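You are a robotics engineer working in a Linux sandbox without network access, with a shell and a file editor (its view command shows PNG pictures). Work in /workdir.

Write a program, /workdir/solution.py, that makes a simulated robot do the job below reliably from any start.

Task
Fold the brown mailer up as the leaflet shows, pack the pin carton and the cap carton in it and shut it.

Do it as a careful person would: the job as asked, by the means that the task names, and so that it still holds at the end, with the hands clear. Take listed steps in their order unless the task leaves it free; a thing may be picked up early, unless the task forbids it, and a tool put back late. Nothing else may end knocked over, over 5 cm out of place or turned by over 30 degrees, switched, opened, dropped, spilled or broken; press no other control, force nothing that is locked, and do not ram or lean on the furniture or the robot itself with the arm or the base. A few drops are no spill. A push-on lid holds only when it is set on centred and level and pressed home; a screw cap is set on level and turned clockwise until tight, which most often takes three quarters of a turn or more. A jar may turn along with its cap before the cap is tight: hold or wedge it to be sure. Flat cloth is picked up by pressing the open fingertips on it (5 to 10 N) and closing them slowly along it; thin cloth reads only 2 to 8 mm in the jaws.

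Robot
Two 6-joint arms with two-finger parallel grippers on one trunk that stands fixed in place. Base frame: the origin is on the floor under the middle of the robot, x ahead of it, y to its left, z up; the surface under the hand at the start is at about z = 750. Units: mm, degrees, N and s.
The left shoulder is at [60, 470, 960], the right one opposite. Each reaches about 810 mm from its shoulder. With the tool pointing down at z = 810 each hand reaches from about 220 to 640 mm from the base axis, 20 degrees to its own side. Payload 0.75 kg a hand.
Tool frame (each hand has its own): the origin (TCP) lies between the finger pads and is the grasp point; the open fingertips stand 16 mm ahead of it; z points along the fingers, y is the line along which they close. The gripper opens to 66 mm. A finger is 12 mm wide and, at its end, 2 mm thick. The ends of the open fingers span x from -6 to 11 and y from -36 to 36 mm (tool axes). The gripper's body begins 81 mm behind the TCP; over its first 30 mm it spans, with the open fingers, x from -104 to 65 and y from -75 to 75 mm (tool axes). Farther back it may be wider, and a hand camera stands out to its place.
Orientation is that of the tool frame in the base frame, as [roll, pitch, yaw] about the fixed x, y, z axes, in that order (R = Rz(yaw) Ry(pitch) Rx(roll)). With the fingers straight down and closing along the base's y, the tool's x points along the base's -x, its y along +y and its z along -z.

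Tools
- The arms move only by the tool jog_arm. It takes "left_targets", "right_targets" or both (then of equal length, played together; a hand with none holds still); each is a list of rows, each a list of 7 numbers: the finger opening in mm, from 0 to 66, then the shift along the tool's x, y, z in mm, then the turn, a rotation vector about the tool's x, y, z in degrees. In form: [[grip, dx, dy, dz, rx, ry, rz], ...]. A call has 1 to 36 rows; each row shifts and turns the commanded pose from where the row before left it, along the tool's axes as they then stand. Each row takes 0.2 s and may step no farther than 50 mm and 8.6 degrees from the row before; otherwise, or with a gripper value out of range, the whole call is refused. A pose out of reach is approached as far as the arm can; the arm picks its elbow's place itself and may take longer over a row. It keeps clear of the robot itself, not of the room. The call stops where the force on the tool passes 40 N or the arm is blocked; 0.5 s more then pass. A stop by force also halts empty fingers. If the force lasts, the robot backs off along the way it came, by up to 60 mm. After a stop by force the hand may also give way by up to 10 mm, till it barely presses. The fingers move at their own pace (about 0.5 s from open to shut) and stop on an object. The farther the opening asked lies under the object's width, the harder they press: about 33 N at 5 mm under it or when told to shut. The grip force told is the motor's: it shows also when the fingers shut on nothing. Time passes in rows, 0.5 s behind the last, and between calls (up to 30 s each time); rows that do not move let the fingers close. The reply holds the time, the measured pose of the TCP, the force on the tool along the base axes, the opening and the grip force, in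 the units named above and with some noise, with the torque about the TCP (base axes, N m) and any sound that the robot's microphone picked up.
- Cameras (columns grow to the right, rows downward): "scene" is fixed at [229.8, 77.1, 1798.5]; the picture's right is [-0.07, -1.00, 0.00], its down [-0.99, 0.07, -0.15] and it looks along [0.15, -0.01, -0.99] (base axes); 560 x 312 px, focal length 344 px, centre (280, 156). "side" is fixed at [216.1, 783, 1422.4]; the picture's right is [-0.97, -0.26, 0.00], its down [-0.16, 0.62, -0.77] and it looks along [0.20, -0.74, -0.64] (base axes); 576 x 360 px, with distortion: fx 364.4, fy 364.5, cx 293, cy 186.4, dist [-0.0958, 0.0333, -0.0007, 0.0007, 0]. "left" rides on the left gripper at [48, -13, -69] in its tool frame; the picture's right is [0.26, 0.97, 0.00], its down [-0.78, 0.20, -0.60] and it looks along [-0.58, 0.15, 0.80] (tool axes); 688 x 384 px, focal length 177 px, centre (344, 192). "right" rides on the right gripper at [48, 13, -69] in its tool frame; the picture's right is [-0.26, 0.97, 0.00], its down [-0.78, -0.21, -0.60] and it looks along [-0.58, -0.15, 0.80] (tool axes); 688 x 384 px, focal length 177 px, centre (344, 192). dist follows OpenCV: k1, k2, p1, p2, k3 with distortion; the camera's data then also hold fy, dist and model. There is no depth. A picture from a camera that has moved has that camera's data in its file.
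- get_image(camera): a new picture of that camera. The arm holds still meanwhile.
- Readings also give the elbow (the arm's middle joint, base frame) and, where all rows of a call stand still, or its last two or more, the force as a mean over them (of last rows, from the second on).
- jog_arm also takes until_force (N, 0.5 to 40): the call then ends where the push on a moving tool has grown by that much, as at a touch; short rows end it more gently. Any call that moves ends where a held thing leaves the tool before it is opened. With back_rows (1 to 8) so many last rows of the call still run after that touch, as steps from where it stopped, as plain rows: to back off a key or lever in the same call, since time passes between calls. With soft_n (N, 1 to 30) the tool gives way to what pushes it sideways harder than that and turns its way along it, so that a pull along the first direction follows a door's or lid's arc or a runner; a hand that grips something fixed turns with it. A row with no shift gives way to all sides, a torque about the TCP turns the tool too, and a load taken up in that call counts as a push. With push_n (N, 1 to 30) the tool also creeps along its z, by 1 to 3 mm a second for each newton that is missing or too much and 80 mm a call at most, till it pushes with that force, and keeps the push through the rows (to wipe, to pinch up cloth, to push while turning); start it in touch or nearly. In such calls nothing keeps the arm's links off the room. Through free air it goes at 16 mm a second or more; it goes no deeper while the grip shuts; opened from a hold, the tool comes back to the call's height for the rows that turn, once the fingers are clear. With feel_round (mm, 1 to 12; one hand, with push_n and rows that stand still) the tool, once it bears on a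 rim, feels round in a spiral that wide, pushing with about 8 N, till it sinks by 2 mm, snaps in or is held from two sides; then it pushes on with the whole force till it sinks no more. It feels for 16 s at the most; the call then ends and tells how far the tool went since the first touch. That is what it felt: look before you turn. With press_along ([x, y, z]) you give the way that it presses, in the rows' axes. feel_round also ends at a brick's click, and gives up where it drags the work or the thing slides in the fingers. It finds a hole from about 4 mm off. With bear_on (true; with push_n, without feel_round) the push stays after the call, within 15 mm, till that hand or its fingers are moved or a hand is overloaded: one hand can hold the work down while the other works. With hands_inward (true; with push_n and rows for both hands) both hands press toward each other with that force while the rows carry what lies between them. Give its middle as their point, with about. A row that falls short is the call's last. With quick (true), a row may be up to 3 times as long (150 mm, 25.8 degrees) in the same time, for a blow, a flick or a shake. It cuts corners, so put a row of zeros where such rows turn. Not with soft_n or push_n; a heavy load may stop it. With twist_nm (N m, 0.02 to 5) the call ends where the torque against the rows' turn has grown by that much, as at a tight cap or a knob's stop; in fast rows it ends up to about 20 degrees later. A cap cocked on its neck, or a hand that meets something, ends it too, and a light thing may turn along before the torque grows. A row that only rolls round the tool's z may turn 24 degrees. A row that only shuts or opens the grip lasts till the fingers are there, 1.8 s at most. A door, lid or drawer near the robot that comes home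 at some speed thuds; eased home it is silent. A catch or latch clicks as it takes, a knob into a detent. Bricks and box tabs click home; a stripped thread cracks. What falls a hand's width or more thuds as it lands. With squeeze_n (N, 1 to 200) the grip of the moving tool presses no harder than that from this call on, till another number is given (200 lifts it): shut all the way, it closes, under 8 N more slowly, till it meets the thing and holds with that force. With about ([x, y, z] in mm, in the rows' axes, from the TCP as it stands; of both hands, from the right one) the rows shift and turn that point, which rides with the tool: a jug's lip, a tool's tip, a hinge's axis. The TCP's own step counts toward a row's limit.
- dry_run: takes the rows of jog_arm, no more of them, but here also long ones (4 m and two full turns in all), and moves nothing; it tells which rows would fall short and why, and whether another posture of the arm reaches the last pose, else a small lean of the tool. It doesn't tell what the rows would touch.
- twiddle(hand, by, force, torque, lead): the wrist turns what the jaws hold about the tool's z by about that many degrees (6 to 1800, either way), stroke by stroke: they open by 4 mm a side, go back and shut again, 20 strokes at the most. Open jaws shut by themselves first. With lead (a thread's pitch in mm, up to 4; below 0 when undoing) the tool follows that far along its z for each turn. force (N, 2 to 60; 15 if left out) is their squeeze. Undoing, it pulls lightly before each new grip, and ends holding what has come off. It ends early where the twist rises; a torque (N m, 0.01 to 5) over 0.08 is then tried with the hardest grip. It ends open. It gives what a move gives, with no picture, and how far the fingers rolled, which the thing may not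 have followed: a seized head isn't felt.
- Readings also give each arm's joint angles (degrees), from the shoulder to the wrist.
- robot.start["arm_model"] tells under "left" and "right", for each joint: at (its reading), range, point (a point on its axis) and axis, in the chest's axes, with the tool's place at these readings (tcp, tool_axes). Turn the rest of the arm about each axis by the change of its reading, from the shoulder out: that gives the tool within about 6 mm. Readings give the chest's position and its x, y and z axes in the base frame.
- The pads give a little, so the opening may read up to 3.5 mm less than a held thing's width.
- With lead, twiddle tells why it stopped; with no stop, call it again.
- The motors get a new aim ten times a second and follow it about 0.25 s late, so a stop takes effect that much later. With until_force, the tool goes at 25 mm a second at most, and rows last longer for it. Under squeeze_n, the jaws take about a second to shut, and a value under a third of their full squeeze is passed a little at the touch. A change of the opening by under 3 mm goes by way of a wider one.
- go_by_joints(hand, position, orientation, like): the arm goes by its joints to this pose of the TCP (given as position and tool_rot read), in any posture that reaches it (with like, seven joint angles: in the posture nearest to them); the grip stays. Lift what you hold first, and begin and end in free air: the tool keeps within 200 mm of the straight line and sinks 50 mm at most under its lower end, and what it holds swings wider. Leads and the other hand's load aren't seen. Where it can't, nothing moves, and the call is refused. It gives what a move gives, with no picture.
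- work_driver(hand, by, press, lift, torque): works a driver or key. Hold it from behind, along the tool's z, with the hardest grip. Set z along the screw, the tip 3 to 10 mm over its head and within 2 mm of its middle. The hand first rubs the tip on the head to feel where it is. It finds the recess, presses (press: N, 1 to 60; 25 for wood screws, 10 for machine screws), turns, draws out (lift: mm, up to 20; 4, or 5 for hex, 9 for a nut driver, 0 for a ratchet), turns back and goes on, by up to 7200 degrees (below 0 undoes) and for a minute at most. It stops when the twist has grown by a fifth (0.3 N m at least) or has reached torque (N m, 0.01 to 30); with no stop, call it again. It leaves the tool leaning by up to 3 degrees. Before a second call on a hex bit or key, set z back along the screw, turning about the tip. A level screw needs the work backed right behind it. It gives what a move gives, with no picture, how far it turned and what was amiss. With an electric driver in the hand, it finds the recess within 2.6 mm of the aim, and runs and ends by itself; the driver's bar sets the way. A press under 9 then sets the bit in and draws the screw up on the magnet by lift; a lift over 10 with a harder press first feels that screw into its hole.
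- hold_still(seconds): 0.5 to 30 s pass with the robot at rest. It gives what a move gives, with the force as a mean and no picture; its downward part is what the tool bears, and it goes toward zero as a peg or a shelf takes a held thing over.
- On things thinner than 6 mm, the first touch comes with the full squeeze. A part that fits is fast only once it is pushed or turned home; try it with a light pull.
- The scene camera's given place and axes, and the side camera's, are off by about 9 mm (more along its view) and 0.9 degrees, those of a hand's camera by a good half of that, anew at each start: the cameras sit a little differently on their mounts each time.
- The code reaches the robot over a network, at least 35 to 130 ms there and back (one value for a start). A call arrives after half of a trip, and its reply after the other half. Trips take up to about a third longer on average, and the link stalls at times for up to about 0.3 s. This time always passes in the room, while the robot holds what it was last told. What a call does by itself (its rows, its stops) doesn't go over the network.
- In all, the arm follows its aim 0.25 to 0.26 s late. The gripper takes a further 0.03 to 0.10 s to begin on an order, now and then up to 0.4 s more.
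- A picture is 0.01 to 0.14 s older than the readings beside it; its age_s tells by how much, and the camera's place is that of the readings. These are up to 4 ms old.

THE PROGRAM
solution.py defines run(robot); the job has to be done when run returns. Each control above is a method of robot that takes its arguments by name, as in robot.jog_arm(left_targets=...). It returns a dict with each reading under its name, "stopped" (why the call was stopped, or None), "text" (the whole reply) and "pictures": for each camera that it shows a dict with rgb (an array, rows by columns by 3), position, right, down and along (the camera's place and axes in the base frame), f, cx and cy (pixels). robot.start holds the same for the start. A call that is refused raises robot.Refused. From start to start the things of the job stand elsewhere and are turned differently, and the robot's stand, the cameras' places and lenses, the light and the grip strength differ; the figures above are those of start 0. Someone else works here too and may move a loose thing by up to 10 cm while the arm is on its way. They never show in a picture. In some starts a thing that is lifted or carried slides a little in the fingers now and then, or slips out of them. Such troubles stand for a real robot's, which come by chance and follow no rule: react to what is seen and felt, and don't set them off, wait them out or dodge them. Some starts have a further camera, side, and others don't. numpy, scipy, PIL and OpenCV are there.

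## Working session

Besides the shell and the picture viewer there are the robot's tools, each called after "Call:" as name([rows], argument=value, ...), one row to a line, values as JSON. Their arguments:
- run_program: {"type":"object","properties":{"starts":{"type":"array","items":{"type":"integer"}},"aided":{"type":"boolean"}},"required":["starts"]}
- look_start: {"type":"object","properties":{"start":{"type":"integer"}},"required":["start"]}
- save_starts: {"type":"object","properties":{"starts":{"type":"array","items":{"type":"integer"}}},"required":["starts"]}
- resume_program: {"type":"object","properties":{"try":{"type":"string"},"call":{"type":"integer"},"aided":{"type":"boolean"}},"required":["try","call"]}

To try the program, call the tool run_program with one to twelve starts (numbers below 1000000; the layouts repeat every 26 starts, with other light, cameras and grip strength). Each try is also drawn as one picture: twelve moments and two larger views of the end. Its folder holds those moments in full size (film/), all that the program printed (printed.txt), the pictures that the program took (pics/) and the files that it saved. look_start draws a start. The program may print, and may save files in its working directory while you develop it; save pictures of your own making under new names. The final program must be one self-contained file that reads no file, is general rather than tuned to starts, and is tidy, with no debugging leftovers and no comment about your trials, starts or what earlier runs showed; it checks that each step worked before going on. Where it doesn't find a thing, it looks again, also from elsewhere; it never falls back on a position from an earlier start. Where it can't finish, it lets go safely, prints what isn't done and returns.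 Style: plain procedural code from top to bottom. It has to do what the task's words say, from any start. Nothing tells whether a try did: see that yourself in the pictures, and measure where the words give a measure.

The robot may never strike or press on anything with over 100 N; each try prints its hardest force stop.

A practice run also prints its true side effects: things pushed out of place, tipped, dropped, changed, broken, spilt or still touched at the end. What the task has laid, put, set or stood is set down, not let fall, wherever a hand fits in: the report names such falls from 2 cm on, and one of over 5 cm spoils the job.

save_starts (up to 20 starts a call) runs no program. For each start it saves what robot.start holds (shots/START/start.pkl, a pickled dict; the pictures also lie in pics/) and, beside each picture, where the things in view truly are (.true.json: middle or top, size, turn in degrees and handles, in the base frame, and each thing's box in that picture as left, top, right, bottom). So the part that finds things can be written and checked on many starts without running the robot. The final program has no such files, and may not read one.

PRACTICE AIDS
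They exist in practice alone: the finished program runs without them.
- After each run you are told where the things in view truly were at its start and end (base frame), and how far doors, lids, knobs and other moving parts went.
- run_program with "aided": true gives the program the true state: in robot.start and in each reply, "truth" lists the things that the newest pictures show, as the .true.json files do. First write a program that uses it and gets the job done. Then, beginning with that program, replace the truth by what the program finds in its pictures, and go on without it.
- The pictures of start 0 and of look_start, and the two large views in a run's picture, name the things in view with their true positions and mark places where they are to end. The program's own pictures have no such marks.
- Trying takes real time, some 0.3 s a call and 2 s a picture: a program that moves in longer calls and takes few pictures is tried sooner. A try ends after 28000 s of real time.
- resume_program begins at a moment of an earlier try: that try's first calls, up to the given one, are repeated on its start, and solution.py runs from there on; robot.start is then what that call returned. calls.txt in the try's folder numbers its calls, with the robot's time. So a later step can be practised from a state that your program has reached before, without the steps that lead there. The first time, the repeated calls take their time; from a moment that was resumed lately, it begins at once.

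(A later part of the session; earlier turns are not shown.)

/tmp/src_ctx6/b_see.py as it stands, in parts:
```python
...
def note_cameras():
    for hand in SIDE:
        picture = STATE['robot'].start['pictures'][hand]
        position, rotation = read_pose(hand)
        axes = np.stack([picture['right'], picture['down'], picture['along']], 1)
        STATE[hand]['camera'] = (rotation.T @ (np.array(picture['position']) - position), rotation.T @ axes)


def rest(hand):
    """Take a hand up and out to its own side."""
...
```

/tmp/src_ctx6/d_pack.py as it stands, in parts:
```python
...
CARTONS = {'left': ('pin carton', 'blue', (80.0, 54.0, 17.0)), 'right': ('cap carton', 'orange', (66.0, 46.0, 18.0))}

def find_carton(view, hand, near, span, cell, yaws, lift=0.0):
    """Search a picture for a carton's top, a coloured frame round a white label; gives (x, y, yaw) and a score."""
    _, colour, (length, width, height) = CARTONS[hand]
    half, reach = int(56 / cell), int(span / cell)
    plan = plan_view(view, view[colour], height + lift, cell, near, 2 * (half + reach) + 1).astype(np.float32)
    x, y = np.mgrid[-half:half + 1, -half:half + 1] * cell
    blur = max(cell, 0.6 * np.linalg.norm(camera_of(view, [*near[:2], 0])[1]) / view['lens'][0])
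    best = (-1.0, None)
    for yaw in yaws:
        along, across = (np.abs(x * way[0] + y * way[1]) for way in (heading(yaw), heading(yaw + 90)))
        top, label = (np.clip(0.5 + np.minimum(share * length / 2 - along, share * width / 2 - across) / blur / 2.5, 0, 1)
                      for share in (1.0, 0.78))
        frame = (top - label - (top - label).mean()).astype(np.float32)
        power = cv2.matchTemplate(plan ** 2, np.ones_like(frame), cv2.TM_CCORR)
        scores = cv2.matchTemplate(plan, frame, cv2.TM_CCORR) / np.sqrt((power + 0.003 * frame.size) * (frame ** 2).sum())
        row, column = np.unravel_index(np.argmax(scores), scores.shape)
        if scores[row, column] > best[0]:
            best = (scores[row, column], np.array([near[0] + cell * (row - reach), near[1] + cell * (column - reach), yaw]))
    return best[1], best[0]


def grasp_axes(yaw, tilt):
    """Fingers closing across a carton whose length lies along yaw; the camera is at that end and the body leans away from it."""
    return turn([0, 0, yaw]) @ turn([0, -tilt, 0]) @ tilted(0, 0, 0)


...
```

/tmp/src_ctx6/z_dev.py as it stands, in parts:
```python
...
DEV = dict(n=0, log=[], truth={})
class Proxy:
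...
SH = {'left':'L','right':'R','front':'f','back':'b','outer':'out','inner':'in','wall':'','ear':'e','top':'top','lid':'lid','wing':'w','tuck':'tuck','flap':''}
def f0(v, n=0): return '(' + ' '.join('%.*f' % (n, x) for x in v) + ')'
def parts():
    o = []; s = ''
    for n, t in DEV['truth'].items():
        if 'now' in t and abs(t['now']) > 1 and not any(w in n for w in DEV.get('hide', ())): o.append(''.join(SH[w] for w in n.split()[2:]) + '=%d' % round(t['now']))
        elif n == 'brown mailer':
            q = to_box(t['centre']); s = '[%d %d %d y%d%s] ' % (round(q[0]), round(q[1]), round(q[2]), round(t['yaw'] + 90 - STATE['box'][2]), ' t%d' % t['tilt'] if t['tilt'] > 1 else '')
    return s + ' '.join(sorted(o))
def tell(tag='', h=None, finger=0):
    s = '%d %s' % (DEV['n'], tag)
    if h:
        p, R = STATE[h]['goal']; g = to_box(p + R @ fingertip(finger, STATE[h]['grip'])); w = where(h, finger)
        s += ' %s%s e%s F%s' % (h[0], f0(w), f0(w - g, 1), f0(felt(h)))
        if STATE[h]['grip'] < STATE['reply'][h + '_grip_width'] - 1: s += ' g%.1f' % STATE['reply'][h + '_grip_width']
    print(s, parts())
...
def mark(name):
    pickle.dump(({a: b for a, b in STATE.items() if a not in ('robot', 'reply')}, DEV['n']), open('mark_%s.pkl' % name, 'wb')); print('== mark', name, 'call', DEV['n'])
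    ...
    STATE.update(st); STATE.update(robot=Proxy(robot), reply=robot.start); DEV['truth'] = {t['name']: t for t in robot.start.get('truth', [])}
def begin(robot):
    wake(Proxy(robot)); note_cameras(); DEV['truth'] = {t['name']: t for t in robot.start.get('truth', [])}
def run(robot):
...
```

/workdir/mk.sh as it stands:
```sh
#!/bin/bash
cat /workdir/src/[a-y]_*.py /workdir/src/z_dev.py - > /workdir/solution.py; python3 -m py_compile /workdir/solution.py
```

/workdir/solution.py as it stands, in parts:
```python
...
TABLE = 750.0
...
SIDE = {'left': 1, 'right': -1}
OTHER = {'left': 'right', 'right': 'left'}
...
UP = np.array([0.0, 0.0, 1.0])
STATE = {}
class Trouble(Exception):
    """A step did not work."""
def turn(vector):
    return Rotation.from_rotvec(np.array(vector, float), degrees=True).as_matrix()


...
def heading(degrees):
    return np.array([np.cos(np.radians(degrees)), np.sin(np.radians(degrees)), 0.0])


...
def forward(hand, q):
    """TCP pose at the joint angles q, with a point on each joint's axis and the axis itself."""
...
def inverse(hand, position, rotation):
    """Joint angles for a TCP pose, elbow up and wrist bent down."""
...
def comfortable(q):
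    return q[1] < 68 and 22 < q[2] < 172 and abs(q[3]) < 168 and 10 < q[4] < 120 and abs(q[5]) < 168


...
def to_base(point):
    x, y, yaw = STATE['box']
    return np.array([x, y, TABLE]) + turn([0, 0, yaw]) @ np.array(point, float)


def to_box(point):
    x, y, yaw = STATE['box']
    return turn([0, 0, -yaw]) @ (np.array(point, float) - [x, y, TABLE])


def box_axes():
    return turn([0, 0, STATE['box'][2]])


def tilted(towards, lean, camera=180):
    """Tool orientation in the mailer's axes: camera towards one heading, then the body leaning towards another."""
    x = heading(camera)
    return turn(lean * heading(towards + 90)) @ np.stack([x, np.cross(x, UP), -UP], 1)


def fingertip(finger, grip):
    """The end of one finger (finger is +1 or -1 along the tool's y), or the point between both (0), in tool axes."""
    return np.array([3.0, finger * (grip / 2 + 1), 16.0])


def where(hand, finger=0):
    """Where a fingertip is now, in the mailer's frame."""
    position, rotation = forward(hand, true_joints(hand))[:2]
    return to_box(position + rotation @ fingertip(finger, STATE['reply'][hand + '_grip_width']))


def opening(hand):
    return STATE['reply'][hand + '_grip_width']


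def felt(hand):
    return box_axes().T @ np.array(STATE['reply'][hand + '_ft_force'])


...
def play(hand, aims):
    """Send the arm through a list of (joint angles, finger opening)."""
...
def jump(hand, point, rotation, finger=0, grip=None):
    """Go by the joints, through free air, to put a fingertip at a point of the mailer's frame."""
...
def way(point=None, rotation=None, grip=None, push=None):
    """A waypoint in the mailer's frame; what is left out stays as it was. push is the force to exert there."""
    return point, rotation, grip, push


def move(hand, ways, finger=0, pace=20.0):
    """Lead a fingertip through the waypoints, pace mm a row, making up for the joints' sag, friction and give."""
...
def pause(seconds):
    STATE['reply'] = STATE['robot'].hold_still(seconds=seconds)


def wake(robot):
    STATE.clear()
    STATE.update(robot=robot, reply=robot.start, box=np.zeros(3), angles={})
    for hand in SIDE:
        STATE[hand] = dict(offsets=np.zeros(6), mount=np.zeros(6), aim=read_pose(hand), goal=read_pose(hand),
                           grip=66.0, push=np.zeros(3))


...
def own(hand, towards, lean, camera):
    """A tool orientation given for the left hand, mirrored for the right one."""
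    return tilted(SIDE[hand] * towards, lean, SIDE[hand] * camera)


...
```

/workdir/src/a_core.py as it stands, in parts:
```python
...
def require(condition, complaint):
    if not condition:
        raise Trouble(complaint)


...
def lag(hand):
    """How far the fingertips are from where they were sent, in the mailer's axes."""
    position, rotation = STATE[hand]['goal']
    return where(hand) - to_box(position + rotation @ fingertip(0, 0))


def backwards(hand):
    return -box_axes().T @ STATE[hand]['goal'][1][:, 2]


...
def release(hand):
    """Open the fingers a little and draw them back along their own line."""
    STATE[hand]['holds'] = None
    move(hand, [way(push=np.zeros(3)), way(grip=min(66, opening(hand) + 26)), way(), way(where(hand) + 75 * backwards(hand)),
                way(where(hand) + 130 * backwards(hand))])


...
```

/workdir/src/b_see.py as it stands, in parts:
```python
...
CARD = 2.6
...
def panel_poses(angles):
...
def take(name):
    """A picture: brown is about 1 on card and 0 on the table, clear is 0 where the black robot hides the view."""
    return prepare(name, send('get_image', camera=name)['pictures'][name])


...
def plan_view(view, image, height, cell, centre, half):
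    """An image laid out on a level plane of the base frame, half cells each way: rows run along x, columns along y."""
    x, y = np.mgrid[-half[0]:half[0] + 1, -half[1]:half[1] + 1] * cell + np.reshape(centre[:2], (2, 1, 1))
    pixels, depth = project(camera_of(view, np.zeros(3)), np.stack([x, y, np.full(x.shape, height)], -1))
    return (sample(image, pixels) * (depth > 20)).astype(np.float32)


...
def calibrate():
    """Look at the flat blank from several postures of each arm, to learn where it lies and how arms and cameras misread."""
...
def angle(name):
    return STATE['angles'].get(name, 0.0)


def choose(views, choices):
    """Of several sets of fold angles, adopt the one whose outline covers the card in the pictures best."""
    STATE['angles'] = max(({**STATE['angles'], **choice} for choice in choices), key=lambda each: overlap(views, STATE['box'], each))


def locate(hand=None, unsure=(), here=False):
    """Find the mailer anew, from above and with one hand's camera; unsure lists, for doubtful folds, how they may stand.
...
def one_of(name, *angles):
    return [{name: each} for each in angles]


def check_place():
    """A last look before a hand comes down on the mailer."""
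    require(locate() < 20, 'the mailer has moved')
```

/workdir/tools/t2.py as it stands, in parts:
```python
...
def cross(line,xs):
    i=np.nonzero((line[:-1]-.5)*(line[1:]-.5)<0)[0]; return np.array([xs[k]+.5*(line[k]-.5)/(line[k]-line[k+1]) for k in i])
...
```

```bash
cd /workdir; sed -i "s/    return prepare(name, send('get_image', camera=name)\['pictures'\]\[name\])/    return prepare(name, STATE['robot'].get_image(camera=name)['pictures'][name])/" src/b_see.py
cat > src/c_fold.py <<'E'

# ---------------------------------------------------------------- handling the card

HOME = np.array([378.0, 0.0, 0.0])                          # where both arms reach all of the box


def on_flap(crease, outwards, radius, degrees, behind=0.0):
    """A point of a flap that is hinged on the table at crease and lay towards outwards; behind is off its outer face."""
    return np.array([*crease, CARD / 2]) + swing(outwards, degrees, radius, -behind)


def swing(outwards, degrees, along=0.0, across=0.0):
    """A vector given along a rising flap, from its crease outwards, and across it, the way it folds."""
    out, cos, sin = heading(outwards), np.cos(np.radians(degrees)), np.sin(np.radians(degrees))
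    return along * (cos * out + sin * UP) + across * (cos * UP - sin * out)


def on_panel(panel, point, angles, behind=0.0):
    """Where a point of the flat blank is at these fold angles; behind is off the panel's outer face."""
    rotation, origin = panel_poses(angles)[panel]
    return rotation @ [*point, -behind] + origin


def handle(panel, point, inwards, angles, flip=1):
    """The pose of a hand that pinches a panel at a point of the flat blank, fingers pointing towards inwards."""
    rotation, origin = panel_poses(angles)[panel]
    along = heading(inwards)
    return rotation @ [*point, CARD / 2] + origin, rotation @ np.stack([np.cross(flip * UP, along), flip * UP, along], 1)


def hold(hand, spot, rotation, force, grip=0):
    """Press the fingertips on the card, so that it stays put while the other hand folds."""
    spot = np.array([*spot, CARD])
    move(hand, [way(spot + 10 * UP - 25 * rotation[:, 2], rotation, grip)], pace=35)
    move(hand, [way(spot + 8 * UP)], pace=12)
    move(hand, [way(spot, push=-force * UP)], pace=3); tell('hold', hand)


def let_go(hand, rise=70):
    move(hand, [way(push=np.zeros(3)), way(where(hand) + 10 * UP), way(where(hand) + 10 * UP + rise * backwards(hand))], pace=15)


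def pin_floor(hand):
    spot, rotation = (-4, 50 * SIDE[hand]), own(hand, 114, 25, 0)
    jump(hand, (-30, 110 * SIDE[hand], 130), rotation)
    check_place()
    move(hand, [way(np.array([*spot, CARD]) - 80 * rotation[:, 2], rotation, 0)], pace=35)
    hold(hand, spot, rotation, 14)


def pin_side(hand):
    rotation = own(hand, 90, 40, 90)
    jump(hand, (0, 200 * SIDE[hand], 90), rotation, grip=66)
    hold(hand, (0, 144 * SIDE[hand]), rotation, 15, 66)


def drag(goal, spot):
    """Press both hands on the card, either side of its middle, and slide it over the table to goal = (x, y, yaw)."""
    spots = {hand: np.array([spot[0], spot[1] * side, CARD]) for hand, side in SIDE.items()}
    for _ in range(3):
        if np.abs((STATE['box'] - goal) / (9, 10, 3)).max() < 1:
            return
        for hand in SIDE:
            jump(hand, spots[hand] + (0, 50 * SIDE[hand], 110), box_axes().T @ own(hand, 115, 28, 180), grip=0)
        check_place()
        for hand in SIDE:
            hold(hand, spots[hand][:2], box_axes().T @ own(hand, 115, 28, 180), 10)
        boxes = np.linspace(STATE['box'], goal, 3 + int(np.linalg.norm((STATE['box'] - goal) * (1, 1, 2.4)) / 7))
        paths = {}
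        for hand in SIDE:
            points = np.array([to_box(to_base(spots[hand], box)) for box in boxes])
            pulls = [4.2 * step / np.linalg.norm(step) - 10 * UP for step in np.diff(points, axis=0)]
            paths[hand] = plan(hand, [way(push=pulls[0])] + [way(point, push=pull) for point, pull in zip(points[1:], pulls)]
                               + [way(), way(), way(push=-10 * UP)], pace=20)
        play(paths); tell('dragged', 'left'); tell('', 'right')
        STATE['box'] = np.array(goal, float)
        for hand in SIDE:
            let_go(hand, 90)
            jump(hand, (0, 280 * SIDE[hand], 170), own(hand, 90, 30, 180))
        locate()
    require(np.abs((STATE['box'] - goal) / (15, 15, 5)).max() < 1, 'the mailer did not slide into place')


def peel(hand, crease, outwards, length, rotation, force):
    """Bend a flat flap up a little: the lower fingertip slides along the table, leans on its edge and lifts it by friction."""
    out = heading(outwards)
    finger = -1 if rotation[2, 1] > 0 else 1
    edge = on_flap(crease, outwards, length + 1, 0)
    move(hand, [way(edge + 10 * out + 30 * UP, rotation, 66)], finger, pace=35)
    move(hand, [way(edge + 10 * out + 6 * UP)], finger, pace=12)
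    move(hand, [way(edge + 9 * out - UP, push=-3 * UP)], finger, pace=3); tell('down', hand, finger)
    bias = (where(hand, finger) - edge)[2] * UP
    move(hand, [way(edge + bias, push=-3 * UP - 2.5 * out), way(push=-2.5 * UP - (force + 1.5) * out)], finger, pace=3); tell('edge', hand, finger)
    bias += np.clip((where(hand, finger) - edge) @ out, -4, 4) * out
    move(hand, [way(edge + bias), way(edge + bias + 4 * UP, push=-force * out)], finger, pace=1); tell('lift', hand, finger)
    move(hand, [way(on_flap(crease, outwards, length + 1, each) + bias, push=swing(outwards, each, -force, 1))
                for each in range(8, 49, 4)], finger, pace=2.5)
    sunk = (on_flap(crease, outwards, length + 1, 48) + bias - where(hand, finger)) @ swing(outwards, 48, 1); tell('peel %.1f' % sunk, hand, finger)
    pause(2)
    move(hand, [way(push=np.zeros(3)), way(on_flap(crease, outwards, length + 18, 36))], finger, pace=10); tell('set', hand, finger)
    return sunk < 8


# ---------------------------------------------------------------- the back and front walls

def swing_back_wall():
    """The right hand takes the lid by its wing and swings lid and back wall far over; card keeps only part of a fold."""
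    def grasp(degrees, inwards):
        angles = {'back wall': degrees, 'lid': np.interp(degrees, [60, 140], [0, -5]), 'right wing': np.interp(degrees, [0, 70], [45, 0])}
        return handle('right wing', (170, -87), inwards, angles, -1)

    jump('left', (150, 60, 110), tilted(90, 40))
    jump('right', (173, -150, 110), tilted(-90, 35), -1)
    check_place()
    hold('left', (168, 20), tilted(90, 40), 18)
    require(any(peel('right', (175, -76.9), -90, 49.5, tilted(-90, 35), 7) for _ in range(3)), 'the wing did not come up')
    move('right', [way((160, -170, 90), grip=44)], -1)
    point, rotation = grasp(0, 80)
    jump('right', (160, -170, 90), rotation, 1)
    move('right', [way((168, -143, 8))], 1, pace=15)
    move('right', [way((168, -140, 0), push=-2 * UP), way((170, -105, 0)), way((170, -95, 4), push=np.zeros(3)), way((170, -86, 7)),
                   way(grip=10)], 1, pace=5)
    move('right', [way(point, rotation, 0)], pace=5); tell('clamp', 'right')
    let_go('left')
    move('left', [way((0, 142, 60), own('left', 90, 40, 90), 66)], pace=30)
    hold('left', (0, 142), own('left', 90, 40, 90), 15, 66)
    move('right', [way(*grasp(each, 80)) for each in range(5, 26, 5)]
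         + [way(grip=10), way(), way(), way(*grasp(30, 110)), way(grip=0), way(), way()]
         + [way(*grasp(each, 110), push=swing(0, each, 0, each / 70)) for each in range(35, 146, 5)], pace=11); tell('140', 'right')
    pause(6)
    move('right', [way(*grasp(each, 110), push=np.zeros(3)) for each in range(140, 80, -5)] + [way(grip=40), way((60, -190, 160))], pace=15); tell('back', 'right')
    STATE['angles'].update({'back wall': 78, 'right wing': 12})


def press_back_wall():
    """Press the back wall over from behind, farther than the lid can lever it."""
    def at(degrees, b=66, behind=4, rise=0, force=0):
        towards, lean = (np.interp(degrees, [80, 105, 140], values) for values in ([60, 48, 40], [57, 48, 30]))
        return way(on_panel('back wall', (103, -b), {'back wall': degrees}, behind) + rise * UP, own('right', towards, lean, 180), 0,
                   swing(0, degrees, 0, force))

    start = min(angle('back wall'), 80)
    jump('right', (20, -240, 130), own('right', 70, 50, 180), grip=0)
    move('right', [at(start, 190, 22, 30), at(start, 120, 20), at(start, 66, 14)], pace=25); tell('behind', 'right')
    move('right', [at(each, force=each / 100) for each in np.linspace(start, 139, 11)], pace=6); tell('140', 'right')
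    move('right', [way(where('right') + swing(0, 140, 0, 10), push=swing(0, 158, 0, 12))], pace=3); tell('147', 'right')
    pause(10)
    move('right', [at(each) for each in range(140, 85, -6)] + [at(84, 66, 12), at(84, 130, 18), at(84, 200, 20, 50)], pace=15); tell('back', 'right')
    STATE['angles'].update({'back wall': 86, 'left back ear': -10, 'right back ear': -10})


def raise_back_wall():
    stands = [one_of('back wall', 0, 20, 40, 55, 70, 80, 88)]
    locate(None, stands)
    if angle('back wall') < 30:
        STATE['angles'] = {}
        drag((max(320, STATE['first x'] - 50), 0, 0), (80, 105))
        swing_back_wall()
    else:
        pin_side('left')
    locate('right', stands)
    require(angle('back wall') > 30, 'the back wall did not come up')
    press_back_wall()
    locate('right', stands)
    require(angle('back wall') > 78, 'the back wall springs back too far')
    let_go('left')


def swing_front_wall():
    crease = (-51.5, 28)

    def at(degrees, force):
        lean, grip = (np.interp(degrees, [5, 40, 70, 115], values) for values in ([18, 30, 38, 50], [66, 66, 55, 26]))
        return way(on_flap(crease, 180, 47, degrees), tilted(180, lean, -90), grip, swing(180, degrees, 0, force))

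    jump('right', (-110, -150, 130), tilted(180, 6, -90), 1, 66)
    move('right', [way((-112, 28, 85))], 1, pace=40)
    if angle('front wall') < 10:
        move('left', [way(push=(-2, 0, -17))])
        any(peel('right', crease, 180, 58.9, tilted(180, 6, -90), 4.5) for _ in range(3))
        move('left', [way(push=-15 * UP)])
    move('right', [way((-124, 28, 45)), way((-122, 28, 20), tilted(180, 14, -90)), way((-120, 28, 4))], 1, pace=10)
    move('right', [way((-117, 28, 0.5), push=-2 * UP), way((-104, 28, 0.5), tilted(180, 18, -90))], 1, pace=3); tell('low', 'right', 1)
    move('right', [at(each, each / 70) for each in range(4, 45, 5)], 1, pace=5); tell('44', 'right', 1)
    move('right', [at(each, each / 70) for each in range(50, 141, 5)] + [at(143, 6)], 1, pace=7); tell('140', 'right', 1)
    pause(9)
    move('right', [at(140, 0), way(on_flap(crease, 180, 52, 115, 2), grip=50), way(on_flap(crease, 180, 60, 80, 6), grip=66),
                   way((-90, 10, 110)), way((-80, -150, 140))], 1, pace=12); tell('front', 'right', 1)


def raise_front_wall():
    stands = [one_of('front wall', 0, 25, 45, 60, 75, 87)]
    locate(None, stands)
    drag((max(HOME[0], STATE['first x'] + 40), 0, 0), (10, 140))
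    pin_floor('left')
    locate('right', stands)
    swing_front_wall()
    locate('right', stands)
    require(angle('front wall') > 78, 'the front wall does not stand')
    STATE['angles'].update({'left front ear': -12, 'right front ear': -12})
    let_go('left', 100)
    rest('left')


# ---------------------------------------------------------------- the ears and the side walls

def press_down(hand, force):
    """With a wall in the fingers: slide the box home if it has strayed, and press it on the table."""
    if np.abs((STATE['box'] - HOME) / (12, 12, 3.5)).max() > 1:
        position, rotation = STATE[hand]['goal']
        point, rotation = to_box(position + rotation @ fingertip(0, 0)), box_axes().T @ rotation
        STATE['box'] = HOME
        move(hand, [way(point, rotation)], pace=7)
    move(hand, [way(push=-force * UP)]); tell('press', hand)


def front_wall_grasp(hand, degrees):
    point, rotation = handle('front wall', (-88, 34 * SIDE[hand]), -32 * SIDE[hand], {'front wall': degrees}, SIDE[hand])
    return point + 16 * rotation[:, 2], rotation


def clamp_front_wall(hand, degrees):
    """Pinch the front wall from above and press it down, which holds the box and leaves its inside free."""
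    if STATE[hand]['holds'] != 'front wall':
        free_hand(OTHER[hand])
        locate()
        point, rotation = front_wall_grasp(hand, 86)
        jump(hand, point - 146 * rotation[:, 2] - (10, 0, 0), rotation, grip=50)
        check_place()
        move(hand, [way(point - 86 * rotation[:, 2] - (6, 0, 0), rotation)], pace=30)
        move(hand, [way(point)], pace=15)
        move(hand, [way(grip=12), way(grip=0), way(), way()], pace=10); tell('clamp', hand)
        STATE[hand]['holds'] = 'front wall'
        press_down(hand, 19)
    move(hand, [way(*front_wall_grasp(hand, degrees))], pace=2)
    STATE['angles']['front wall'] = degrees


def free_hand(hand):
    if STATE[hand]['holds']:
        release(hand)
    rest(hand)


def fold_ear(hand, end):
    panel, side = hand + ' %s ear' % end, SIDE[hand]

    def at(degrees, behind=4, shift=(0, 0, 0)):
        radius = np.interp(degrees, [30, 80, 110, 145], [31, 26, 30, 38])
        spot = (51.5 + np.interp(degrees, [-10, 60, 150], [10, 19, 13]) if end == 'back' else -65, side * (84.8 + radius))
        towards = np.interp(degrees, [0, 60], [78, 106])
        rotation = own(hand, towards, 54, towards - 3) if end == 'back' else own(hand, np.interp(degrees, [0, 60], [98, 90]), 47, 195)
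        return way(on_panel(panel, spot, {**STATE['angles'], panel: degrees}, behind) + np.array(shift) * [1, side, 1], rotation, 0)

    jump(hand, *at(-20, 30, (0, 120, 90))[:2], grip=0)
    move(hand, [at(-20, 30, (0, 80, 45)), at(-20, 30, (0, 40, 8)), at(-20, 30, (0, 9, 0))], pace=30)
    for first in range(-18, 120, 56):
        move(hand, [at(each) for each in range(first, first + 57, 8)], pace=7); tell('%d' % (first + 56), hand)
        require(np.linalg.norm(lag(hand)) < 17, 'the %s jams' % panel)
    STATE['angles'][panel] = 85
    pause(7)
    move(hand, [at(125, 6), at(105, 7), at(85, 8), at(76, 12, (0, 12, 2)), at(76, 12, (0, 80, 55)), at(76, 12, (0, 120, 100))], pace=12); tell(panel, hand)


def fold_ears(hand):
    ears = [one_of(hand + ' %s ear' % end, 85, 10, -10) for end in ('back', 'front')]
    clamp_front_wall(OTHER[hand], 86)
    locate(hand, ears)
    for end in ('back', 'front'):
        if angle(hand + ' %s ear' % end) < 50:
            fold_ear(hand, end)
    locate(hand, ears)
    require(all(angle(hand + ' %s ear' % end) > 50 for end in ('back', 'front')), 'an ear still stands out')


def prop_back_wall(hand):
    """Push the lid's wing forwards until the back wall stands upright."""
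    def at(degrees, b=100):
        return way(on_panel('lid', (172, SIDE[hand] * b), {'back wall': degrees}, 5), own(hand, 72, 62, 180), 0)

    jump(hand, *at(62, 210)[:2], grip=0)
    move(hand, [at(62)], pace=25)
    move(hand, [at(80), at(95)], pace=7); tell('prop', hand)
    move(hand, [at(80)], pace=2)
    move(hand, [at(72), at(72, 210)], pace=25); tell('nudged', hand)
    STATE['angles']['back wall'] = 87


def side_wall(hand, outer, top, inner):
    return {hand + ' outer wall': outer, hand + ' wall top': top, hand + ' inner wall': inner}


def side_wall_way(hand, outer, top, inner, reach, lean, tilt, grip):
    """The waypoint at which the outer finger bears on the inner wall; once the wall is up, the fingers straddle it."""
    point = on_panel(hand + ' inner wall', (0, (154 + reach) * SIDE[hand]), side_wall(hand, outer, top, inner), 1)
    if outer == 90:
        grip = min(55, (90 - SIDE[hand] * point[1]) / np.cos(np.radians(lean)) - 2)
    return way(point, turn([0, -tilt, 0]) @ own(hand, 90, lean, 180), grip)


def lift_side_wall(hand):
    """Get the fingertips under the side flap and push it up and over the ears."""
    side = SIDE[hand]
    jump(hand, (-22, 260 * side, 110), own(hand, 90, 33, 180), grip=66)
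    any(peel(hand, (-26, 152 * side), 90 * side, 58, own(hand, 90, 30, 180), 5) for _ in range(2))
    move(hand, [way((-10, 230 * side, 40), own(hand, 90, 44, 180), 0), way((-10, 224 * side, 5))], -side, pace=15)
    move(hand, [way((-8, 220 * side, 0.5), push=-2 * UP), way((0, 201 * side, 0.5))], -side, pace=4); tell('low', hand, -side)
    move(hand, [way(push=np.zeros(3))] + [side_wall_way(hand, *each) for each in (
        (0, 0, 9, 46, 46, 0, 0), (6, 4, 30, 44, 46, 0, 0), (25, 9, 38, 42, 46, 0, 0), (50, 12, 50, 40, 48, 0, 0),
        (64, 12, 62, 38, 48, 0, 55), (72, 12, 78, 36, 48, 0, 50), (90, 12, 82, 35, 35, 6, 0))], -side, pace=7); tell('over', hand, -side)
    choose([take('scene'), take(hand)], [side_wall(hand, 90, 50, 30), side_wall(hand, 0, 0, 0)])
    require(angle(hand + ' outer wall') > 0, 'the side flap did not come up')


def lock_side_wall(hand):
    """Comb the inner wall down, pinch both and rock the hand: outwards lifts the tab over the floor, inwards presses it into its slot."""
    side = SIDE[hand]

    def at(lean, width, grip=0, height=24):
        return way((0, side * (89.5 - width / 2), height), turn([-side * lean, 0, 0]) @ turn([0, -28, 0]) @ tilted(0, 0), grip)

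    STATE['clicked'] = False
    for each in ((90, 12, 104, 35, 27, 12, 0), (90, 12, 125, 37, 20, 18, 0), (90, 30, 125, 37, 12, 25, 0)):
        move(hand, [side_wall_way(hand, *each)], -side, pace=5); tell('comb', hand, -side)
    move(hand, [at(6, 28, 28, 26), at(0, 24, 24)], pace=5)
    move(hand, [way(grip=0), way(), way(), way()], pace=30); tell('pinch', hand)
    for out, back in ((5, -7), (10, -10), (14, -13)):
        move(hand, [at(out, 13)], pace=3); tell('out', hand)
        if opening(hand) < 14:
            move(hand, [at(0, 10), at(back, 10)], pace=3); tell('in', hand)
        if STATE['clicked']:
            break
    move(hand, [at(0, 10), at(0, 10, 30), at(0, 10, 30, 75), way((-25, side * 130, 130), grip=30)], pace=15); tell('locked', hand)


def roll_side_wall(hand):
    stands = [[side_wall(hand, *each) for each in ((88, 82, 98), (80, 45, 100), (55, 35, 40), (25, 10, 15), (0, 0, 0))]]
    clamp_front_wall(OTHER[hand], 91)
    locate(hand, stands)
    if angle('back wall') < 85 and angle(hand + ' outer wall') < 70:
        prop_back_wall(hand)
    if angle(hand + ' outer wall') < 70:
        lift_side_wall(hand)
    else:
        point, rotation, grip, _ = side_wall_way(hand, 90, 12, 104, 35, 27, 12, 0)
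        jump(hand, (-25, 130 * SIDE[hand], 130), rotation, -SIDE[hand], grip)
        move(hand, [way(point + 30 * UP)], -SIDE[hand])
    lock_side_wall(hand)
    locate(hand, stands)
    require(STATE['clicked'] and angle(hand + ' outer wall') > 70, 'its tab did not click home')
    STATE['angles'].update(side_wall(hand, 90, 82, 98))
E
python3 - <<'E'
s=open('/workdir/src/d_pack.py').read()
head=s[:s.index('def grasp_axes')]
head=head.replace('''    half, reach = int(56 / cell), int(span / cell)
    plan = plan_view(view, view[colour], height + lift, cell, near, 2 * (half + reach) + 1).astype(np.float32)
''','''    half, reach = int(56 / cell), (np.array(span) / cell).astype(int)
    plan = plan_view(view, view[colour], height + lift, cell, near, half + reach)
''').replace("np.array([near[0] + cell * (row - reach), near[1] + cell * (column - reach), yaw])","np.array([near[0] + cell * (row - reach[0]), near[1] + cell * (column - reach[1]), yaw])")
head=head.replace("\n\n\ndef find_carton","""
PARKING = {'left': (545.0, 250.0), 'right': (560.0, -340.0)}
GRIPPER = np.array([(x, side * y, z) for x, y, z in ((-25, 60, -50), (28, 60, -50), (-20, 76, -72), (22, 76, -72), (65, 22, -72),
                                                     (-110, 22, -93)) for side in (1, -1)], float)


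def find_carton""")
open('/workdir/src/d_pack.py','w').write(head+'''def seek_carton(hand):
    """Where a carton lies on the table, seen from above or else by a hand's camera."""
    for camera in ('scene', hand, OTHER[hand]):
        if camera in SIDE:
            jump(camera, to_box((400, 270 * SIDE[camera], TABLE + 280)), box_axes().T @ own(camera, 90, 0, 90), grip=66)
        place, score = find_carton(take(camera), hand, (440, 0), (240, 590), 3.0, range(0, 180, 6)); tell('seek %s %.2f' % (f0(place), score))
        if camera in SIDE:
            rest(camera)
        if score > (0.55 if camera in SIDE else 0.42):
            return place
    raise Trouble('the %s is not to be seen' % CARTONS[hand][0])


def sight_carton(hand, near, lift=0.0):
    """A close look with the hand's own camera."""
    view = take(hand)
    place = find_carton(view, hand, near, (120, 120), 3.0, near[2] + np.arange(-90, 90, 6), lift)[0]
    place, score = find_carton(view, hand, place, (7, 7), 1.0, place[2] + np.arange(-6, 7, 1.5), lift); tell('sight %s %.2f' % (f0(place - near), score))
    require(score > 0.5, 'the %s is not under the hand' % CARTONS[hand][0])
    return place


def grasp_axes(yaw, tilt):
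    """Fingers closing across a carton whose length lies along yaw; the camera is at that end and the body leans away from it."""
    return turn([0, 0, yaw]) @ turn([0, -tilt, 0]) @ tilted(0, 0, 0)


def over(place, height, tilt, grip=None):
    """The waypoint of a hand that grasps a carton at place = (x, y, yaw) of the base frame."""
    return way(to_box((*place[:2], TABLE + height)), box_axes().T @ grasp_axes(place[2], tilt), grip)


def within_reach(hand, place, tilt):
    """Whether a grasp is easy on the joints and keeps the gripper clear of the robot's own stand."""
    rotation = grasp_axes(place[2], tilt)
    for height in (5, 75):
        q = inverse(hand, np.array([*place[:2], TABLE + height]) - rotation @ fingertip(0, 0), rotation)
        position, axes = forward(hand, q - STATE[hand]['offsets'])[:2]
        corners = position + GRIPPER @ axes.T
        if not (comfortable(q) and q[2] > 36 and q[4] < 112 and abs(q[5]) < 155
                and np.linalg.norm(np.maximum(corners[:, ::2] - (180, 865), 0), axis=1).min() > 40):
            return False
    return True


def holding(hand):
    return abs(opening(hand) - CARTONS[hand][2][1]) < 6


def pick(hand, place, tilt):
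    """Grasp the carton that lies at place and lift it a little."""
    jump(hand, *over(place, 85, tilt)[:2], grip=66)
    for height, slip in ((30, 20), (6, 8)):
        seen = sight_carton(hand, place)
        require(np.linalg.norm(seen - place) < slip, 'the %s has moved' % CARTONS[hand][0])
        place = seen
        move(hand, [over(place, height, tilt)], pace=0.4 * height + 4)
    require(lag(hand)[2] < 6, 'a finger came down on the %s' % CARTONS[hand][0])
    move(hand, [way(grip=CARTONS[hand][2][1] - 6), way(), way(), way()], pace=10); tell('grasp', hand)
    require(holding(hand), 'the %s is not in the fingers' % CARTONS[hand][0])
    STATE[hand]['holds'] = 'carton'
    move(hand, [over(place, 21, tilt)], pace=8); tell('lift', hand)
    return place


def park(hand, place):
    """Carry a carton, low over the table, to where it is out of the hands' way and lies well for packing."""
    grasps = [(np.array([*place[:2], yaw]), np.array([*PARKING[hand], end]), tilt)
              for tilt in (12, -12, 0, 24, -24, 34, -34) for yaw in (place[2] % 180, place[2] % 180 - 180)
              for end in (40 * SIDE[hand], -140 * SIDE[hand])]
    for start, end, tilt in grasps:
        end[2] = start[2] + (end[2] - start[2] + 180) % 360 - 180
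        if all(within_reach(hand, each, tilt) for each in np.linspace(start, end, 9)):
            start = pick(hand, start, tilt)
            move(hand, [over(each, 21, tilt) for each in np.linspace(start, end, 5)], pace=14)
            require(holding(hand), 'the %s slipped out of the fingers' % CARTONS[hand][0])
            move(hand, [over(end, 5.5, tilt)], pace=4); tell('parked', hand)
            STATE[hand]['holds'] = None
            move(hand, [way(grip=66), way(), way(), over(end, 85, tilt)], pace=15)
            rest(hand)
            return
    raise Trouble('the %s lies out of reach' % CARTONS[hand][0])


def clear_carton(hand):
    """See that a carton lies out of the way of the folding."""
    place = seek_carton(hand)
    if np.linalg.norm(place[:2] - PARKING[hand]) > 30:
        park(hand, place)
        require(np.linalg.norm(seek_carton(hand)[:2] - PARKING[hand]) < 30, 'it does not lie where it was put')


def packed(view, hand):
    """Where a carton lies in the box, in the mailer's frame; None if it is not in it."""
    place, score = find_carton(view, hand, STATE['box'], (45, 75), 1.5, STATE['box'][2] + np.arange(-90, 90, 6), CARD); tell('packed %s %.2f' % (f0(to_box((*place[:2], TABLE))), score))
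    point = to_box((*place[:2], TABLE))
    return point if score > 0.5 and abs(point[0]) < 30 and abs(point[1]) < 60 else None


def look_inside(hand):
    jump(hand, (-45, 130 * SIDE[hand], 170), own(hand, 120, 38, 110), grip=66)
    return take(hand)


def stow(hand, lift):
    """Carry the held carton over the side wall and set it down on its half of the floor, or lift mm higher."""
    side, width = SIDE[hand], CARTONS[hand][2][1]
    rotation = grasp_axes(0, 12)
    b = side * (54.5 - width / 2)
    move(hand, [way((10, side * 190, 24), rotation)], pace=16)
    move(hand, [way((0, side * 160, 80)), way((0, b + side * 3, 80))], pace=20); tell('above', hand)
    require(holding(hand), 'the %s slipped out of the fingers' % CARTONS[hand][0])
    tip = where(hand)
    a = np.clip(tip[0] - to_box((*sight_carton(hand, np.array([*to_base(tip)[:2], STATE['box'][2]]), tip[2] - 6)[:2], TABLE))[0], -22, 16) + 1
    move(hand, [way((a, b + side * 3, 26 + lift)), way((a, b, 14 + lift)), way((a, b, 7.5 + lift))], pace=6); tell('down', hand)
    require(lag(hand)[2] < 9, 'the %s caught on something' % CARTONS[hand][0])
    STATE[hand]['holds'] = None
    move(hand, [way(grip=width + 4), way(), way()], pace=6); tell('open', hand)
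    move(hand, [way((a, b, 32 + lift))], pace=6)
    move(hand, [way((-5, b + side * 3, 90)), way((-30, side * 150, 130))], pace=20); tell('out', hand)


def pack(hand):
    for each in SIDE:
        free_hand(each)
    if locate() > 0 and np.abs((STATE['box'] - HOME) / (20, 20, 7)).max() > 1:
        clamp_front_wall('left' if STATE['box'][1] > 0 else 'right', 88)
        for each in SIDE:
            free_hand(each)
    locate(hand)
    view = look_inside(hand)
    if packed(view, hand) is None:
        other = packed(view, OTHER[hand])
        rest(hand)
        for _ in range(2):
            place = seek_carton(hand)
            place[2] = SIDE[hand] * ((SIDE[hand] * place[2] + 50) % 180 - 50)
            if within_reach(hand, place, 12):
                break
            park(hand, place)
        pick(hand, place, 12)
        check_place()
        stow(hand, 18 if other is not None and SIDE[hand] * other[1] > -16 else 0)
        require(packed(look_inside(hand), hand) is not None, 'it is not seen in the box')
    rest(hand)
''')
E
cat > src/e_shut.py <<'E'

# ---------------------------------------------------------------- the lid

def clamp_side_wall(hand):
    """Pinch a finished side wall from the front and press it down."""
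    side = SIDE[hand]
    rotation = turn([side * 3, 0, 0]) @ tilted(180, 40)
    point = np.array([-4, side * 85, 41])
    free_hand(OTHER[hand])
    locate()
    jump(hand, point - 120 * rotation[:, 2] + [0, side * 70, 0], rotation, grip=34)
    check_place()
    move(hand, [way(point - 100 * rotation[:, 2], rotation), way(point)], pace=18)
    move(hand, [way(grip=16), way(grip=0), way(), way()], pace=10)
    require(5 < opening(hand) < 15, 'the side wall is not in the fingers')
    STATE[hand]['holds'] = 'side wall'
    press_down(hand, 15)


def fold_tuck(hand):
    """Pinch the tuck flap's end from the side and roll the wrist."""
    side, start = SIDE[hand], int(angle('tuck flap'))

    def at(degrees, grip, out=0):
        point, rotation = handle('tuck flap', (243, 55 * side), -108 * side, {**STATE['angles'], 'tuck flap': degrees}, side)
        return way(point - out * rotation[:, 2] + 2 * UP, rotation, grip)

    jump(hand, *at(start, 56, 130)[:2], grip=56)
    move(hand, [at(start, 56 if start < 30 else 36)], pace=20)
    move(hand, [at(start, 12), at(start, 0), way(), way()], pace=10); tell('pinch', hand)
    move(hand, [at(each, 0) for each in np.linspace(start, 125, 25)], pace=9); tell('125', hand)
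    pause(6)
    move(hand, [at(each, 0) for each in range(120, 74, -5)] + [at(75, 24), way(), at(75, 24, 40), at(75, 24, 130)], pace=14); tell('tuck', hand)
    STATE['angles']['tuck flap'] = 72


def fold_wing(hand):
    """The front finger of the open hand sweeps the wing round; then the hand closes over wing and lid, like a peg."""
    side = SIDE[hand]
    rotation = own(hand, 90, 72, 90)
    front = 1 if rotation[0, 1] < 0 else -1

    def at(a, b, grip=66):
        return way((a, side * b, 112), rotation, grip)

    jump(hand, (86, 215 * side, 130), rotation, front, 66)
    move(hand, [at(86, 110)], front, pace=20)
    move(hand, [at(40, 108), at(10, 102)], front, pace=6); tell('forward', hand, front)
    move(hand, [at(5, 90), at(8, 75), at(18, 58, 60), at(28, 47, 45)], front, pace=5); tell('round', hand, front)
    move(hand, [at(38, 47, 19), way()], front, pace=4); tell('peg', hand, front)
    pause(8)
    move(hand, [at(24, 52, 50), at(16, 75, 60), at(16, 100, 60), at(16, 200, 60)], front, pace=10); tell('wing', hand, front)
    STATE['angles'].update({hand + ' wing': 88, 'back wall': 88, 'lid': 0})


def fold_flaps(hand):
    """Fold the wing on this hand's side, and the tuck flap if it still stands up."""
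    flaps = [one_of('tuck flap', 0, 25, 50, 72), one_of(hand + ' wing', 0, 15, 40, 65, 88)]
    clamp_side_wall(OTHER[hand])
    locate(hand, flaps)
    if angle('tuck flap') < 55:
        fold_tuck(hand)
    if angle(hand + ' wing') < 75:
        fold_wing(hand)
    locate(hand, flaps)
    require(angle('tuck flap') > 55 and angle(hand + ' wing') > 75, 'they spring back too far')


def pin_ridge(hand):
    """Square the box against both open fingertips, then press them on top of its side wall, clear of the wing's way."""
    side = SIDE[hand]
    rotation = own(hand, 90, 70, 90)
    jump(hand, (-8, side * 170, 95), rotation, grip=56)
    check_place()
    move(hand, [way((-8, side * 104, 44), rotation)], pace=20)
    move(hand, [way((-8, side * 85, 44))], pace=3); tell('squared', hand)
    STATE['box'] = np.r_[to_base([0, where(hand)[1] - side * 90.5, 0])[:2], STATE['box'][2]]
    move(hand, [way((-8, side * 99, 48)), way((-8, side * 97, 78)), way((-8, side * 84.5, 76))], pace=6); tell('above', hand)
    move(hand, [way((-8, side * 84.5, 67.5)), way(push=-10 * UP)], pace=2); tell('ridge', hand)


def straddle(lid, tuck, spare=0, out=0):
    """The waypoint at which one of the right hand's fingertips lies on the lid and the other on the tuck flap."""
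    angles = {**STATE['angles'], 'lid': lid + 90 - angle('back wall'), 'tuck flap': tuck}
    rear, front = (on_panel(panel, (a, -25), angles) for panel, a in (('lid', 178), ('tuck flap', 242)))
    lean = np.degrees(np.arctan2(rear[2] - front[2], rear[0] - front[0]))
    rotation = turn([0, -lean, 0]) @ own('right', 90, np.interp(lid, [5, 40], [55, 0]), 90)
    return way((rear + front) / 2 - out * rotation[:, 2], rotation, min(66, np.linalg.norm(rear - front) + spare))


def lower_lid():
    """Bring the lid down with the tuck flap bent under it, so that flap and wings go inside; then press it home."""
    def on_lid(lid, lean, grip, push=None):
        angles = {**STATE['angles'], 'lid': lid + 90 - angle('back wall')}
        return way(on_panel('lid', (178, -10), angles), turn([0, -lean, 0]) @ own('right', 90, 0, 90), grip, push)

    start = angle('back wall') + angle('lid') - 90
    point, rotation, grip, _ = straddle(start, angle('tuck flap'), 20, 110)
    jump('right', point, rotation, grip=grip)
    move('right', [straddle(start, angle('tuck flap'), 20)], pace=15); tell('round', 'right')
    for lid, tuck in ((4, 80), (14, 94), (25, 104), (40, 108), (52, 110), (61, 110), (70, 110)):
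        if lid > start:
            move('right', [straddle(lid, tuck)], pace=5); tell('%d %d' % (lid, tuck), 'right')
            require(lag('right')[2] < 14, 'the lid caught on the box')
    rear = 1 if (box_axes().T @ STATE['right']['goal'][1])[0, 1] > 0 else -1
    move('right', [on_lid(74, 12, 56), on_lid(82, 0, 66)], rear, pace=4); tell('82', 'right', rear)
    move('right', [on_lid(90, -5, 66, -6 * UP)], rear, pace=3); tell('90', 'right', rear)
    pause(8)
    move('right', [way(push=np.zeros(3)), way(where('right', rear) + 20 * UP)], rear, pace=3)
    move('right', [way(where('right', rear) + 120 * UP)], rear); tell('end')


def shut_lid():
    stands = [one_of('lid', 0, 15, 30, 45, 60, 72, 82, 91)]
    for hand in SIDE:
        free_hand(hand)
    locate('right', stands)
    if angle('back wall') + angle('lid') < 174:
        pin_ridge('left')
        locate('right', here=True)
        lower_lid()
        move('left', [way(push=np.zeros(3)), way((-8, 86, 80)), way((-8, 170, 110))], pace=10)
        rest('left')
        STATE['angles'].update({'tuck flap': 88})
        locate('right', stands)
        require(angle('back wall') + angle('lid') >= 174, 'it does not stay shut')
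E
cat > src/f_main.py <<'E'

# ---------------------------------------------------------------- the job

def back_off():
    """Set down or let go of whatever the hands hold, and take them away."""
    for hand in SIDE:
        try:
            if STATE[hand]['holds'] == 'carton' and holding(hand):
                tip = where(hand)
                if abs(tip[1]) < 170 and tip[2] > 30:
                    move(hand, [way((tip[0], tip[1], 85)), way((0, 190 * SIDE[hand], 85))])
                move(hand, [way((*where(hand)[:2], 6))], pace=8)
            if where(hand)[2] < 190:
                release(hand)
                move(hand, [way(where(hand) + (0, 40 * SIDE[hand], 40))])
        except Trouble as trouble:
            print('The %s hand could not draw back: %s' % (hand, trouble))
        STATE[hand]['holds'] = None
    for hand in SIDE:
        try:
            rest(hand)
        except Trouble as trouble:
            print('The %s hand could not go to rest: %s' % (hand, trouble))


def attempt(title, step, *arguments):
    """Try a step a few times; each step begins by looking at how things stand and ends by checking its result."""
    for _ in range(4):
        try:
            step(*arguments)
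            return True
        except Trouble as trouble:
            print('Trying to %s: %s' % (title, trouble)); tell()
            back_off()
    return False


def find_blank():
    calibrate()
    STATE['first x'] = STATE['box'][0]


STEPS = [('find the blank', find_blank),
         ('move the pin carton aside', clear_carton, 'left'),
         ('move the cap carton aside', clear_carton, 'right'),
         ('raise the back wall', raise_back_wall),
         ('raise the front wall', raise_front_wall),
         ('fold in the right ears', fold_ears, 'right'),
         ('fold in the left ears', fold_ears, 'left'),
         ('roll the left side wall over', roll_side_wall, 'left'),
         ('roll the right side wall over', roll_side_wall, 'right'),
         ('pack the pin carton', pack, 'left'),
         ('pack the cap carton', pack, 'right'),
         ('fold the tuck flap and the left wing', fold_flaps, 'left'),
         ('fold the right wing', fold_flaps, 'right'),
         ('shut the lid', shut_lid)]


def run(robot):
    wake(robot)
    for number, step in enumerate(STEPS):
        if not attempt(*step):
            print('Not done: ' + '; '.join(each[0] for each in STEPS[number:]))
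            return
    back_off()
    print('The mailer is folded, packed and shut.')
E
python3 - <<'E'
s=open('/workdir/src/z_dev.py').read()
s=s.replace("def begin(robot):\n    wake(Proxy(robot)); note_cameras();","def begin(robot):\n    wake(Proxy(robot));")
s=s.replace("def tell(tag=''","def felt(hand): return box_axes().T @ np.array(STATE['reply'][hand + '_ft_force'])\ndef tell(tag=''")
s=s.replace("    s = '%d %s' % (DEV['n'], tag)","    s = '%d %s' % (DEV['n'], tag)")
s+='''
def report(views, share):
    s = 'LOC %s %s sh%.2f' % ('+'.join(v['name'][0] for v in views), f0(STATE['box'], 1), share)
    s += ' {' + ' '.join(''.join(SH[w] for w in n.split()) + '=%d' % round(a) for n, a in sorted(STATE['angles'].items()) if abs(a) > 2 and (len(views) > 1 or n.split()[0] not in SIDE)) + '}'
    tell(s)
def chain(robot, first=0, last=99, tries=4):
    import time
    t0 = time.time()
    for k, (title, step, *args) in enumerate(STEPS[first:last], first):
        n = 0
        for n in range(tries):
            try: step(*args); break
            except Trouble as e: print('!! %s: %s' % (title, e)); tell(); DEV.setdefault('fails', []).append('%d:%s' % (k, str(e)[:50])); back_off()
        else:
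            print('GAVE UP', k, title); break
        mark('s%d' % k)
    else:
        if last >= len(STEPS): back_off()
    print('SUMMARY step', k, 't', STATE['reply']['t'], 'real', int(time.time() - t0), DEV.get('fails', ''), parts())
'''
open('/workdir/src/z_dev.py','w').write(s)
E
./mk.sh <<'E'
def trial(robot):
    begin(robot); chain(robot)
E
python3 -m pyflakes solution.py 2>/dev/null | head
```

```text
(no output)
```

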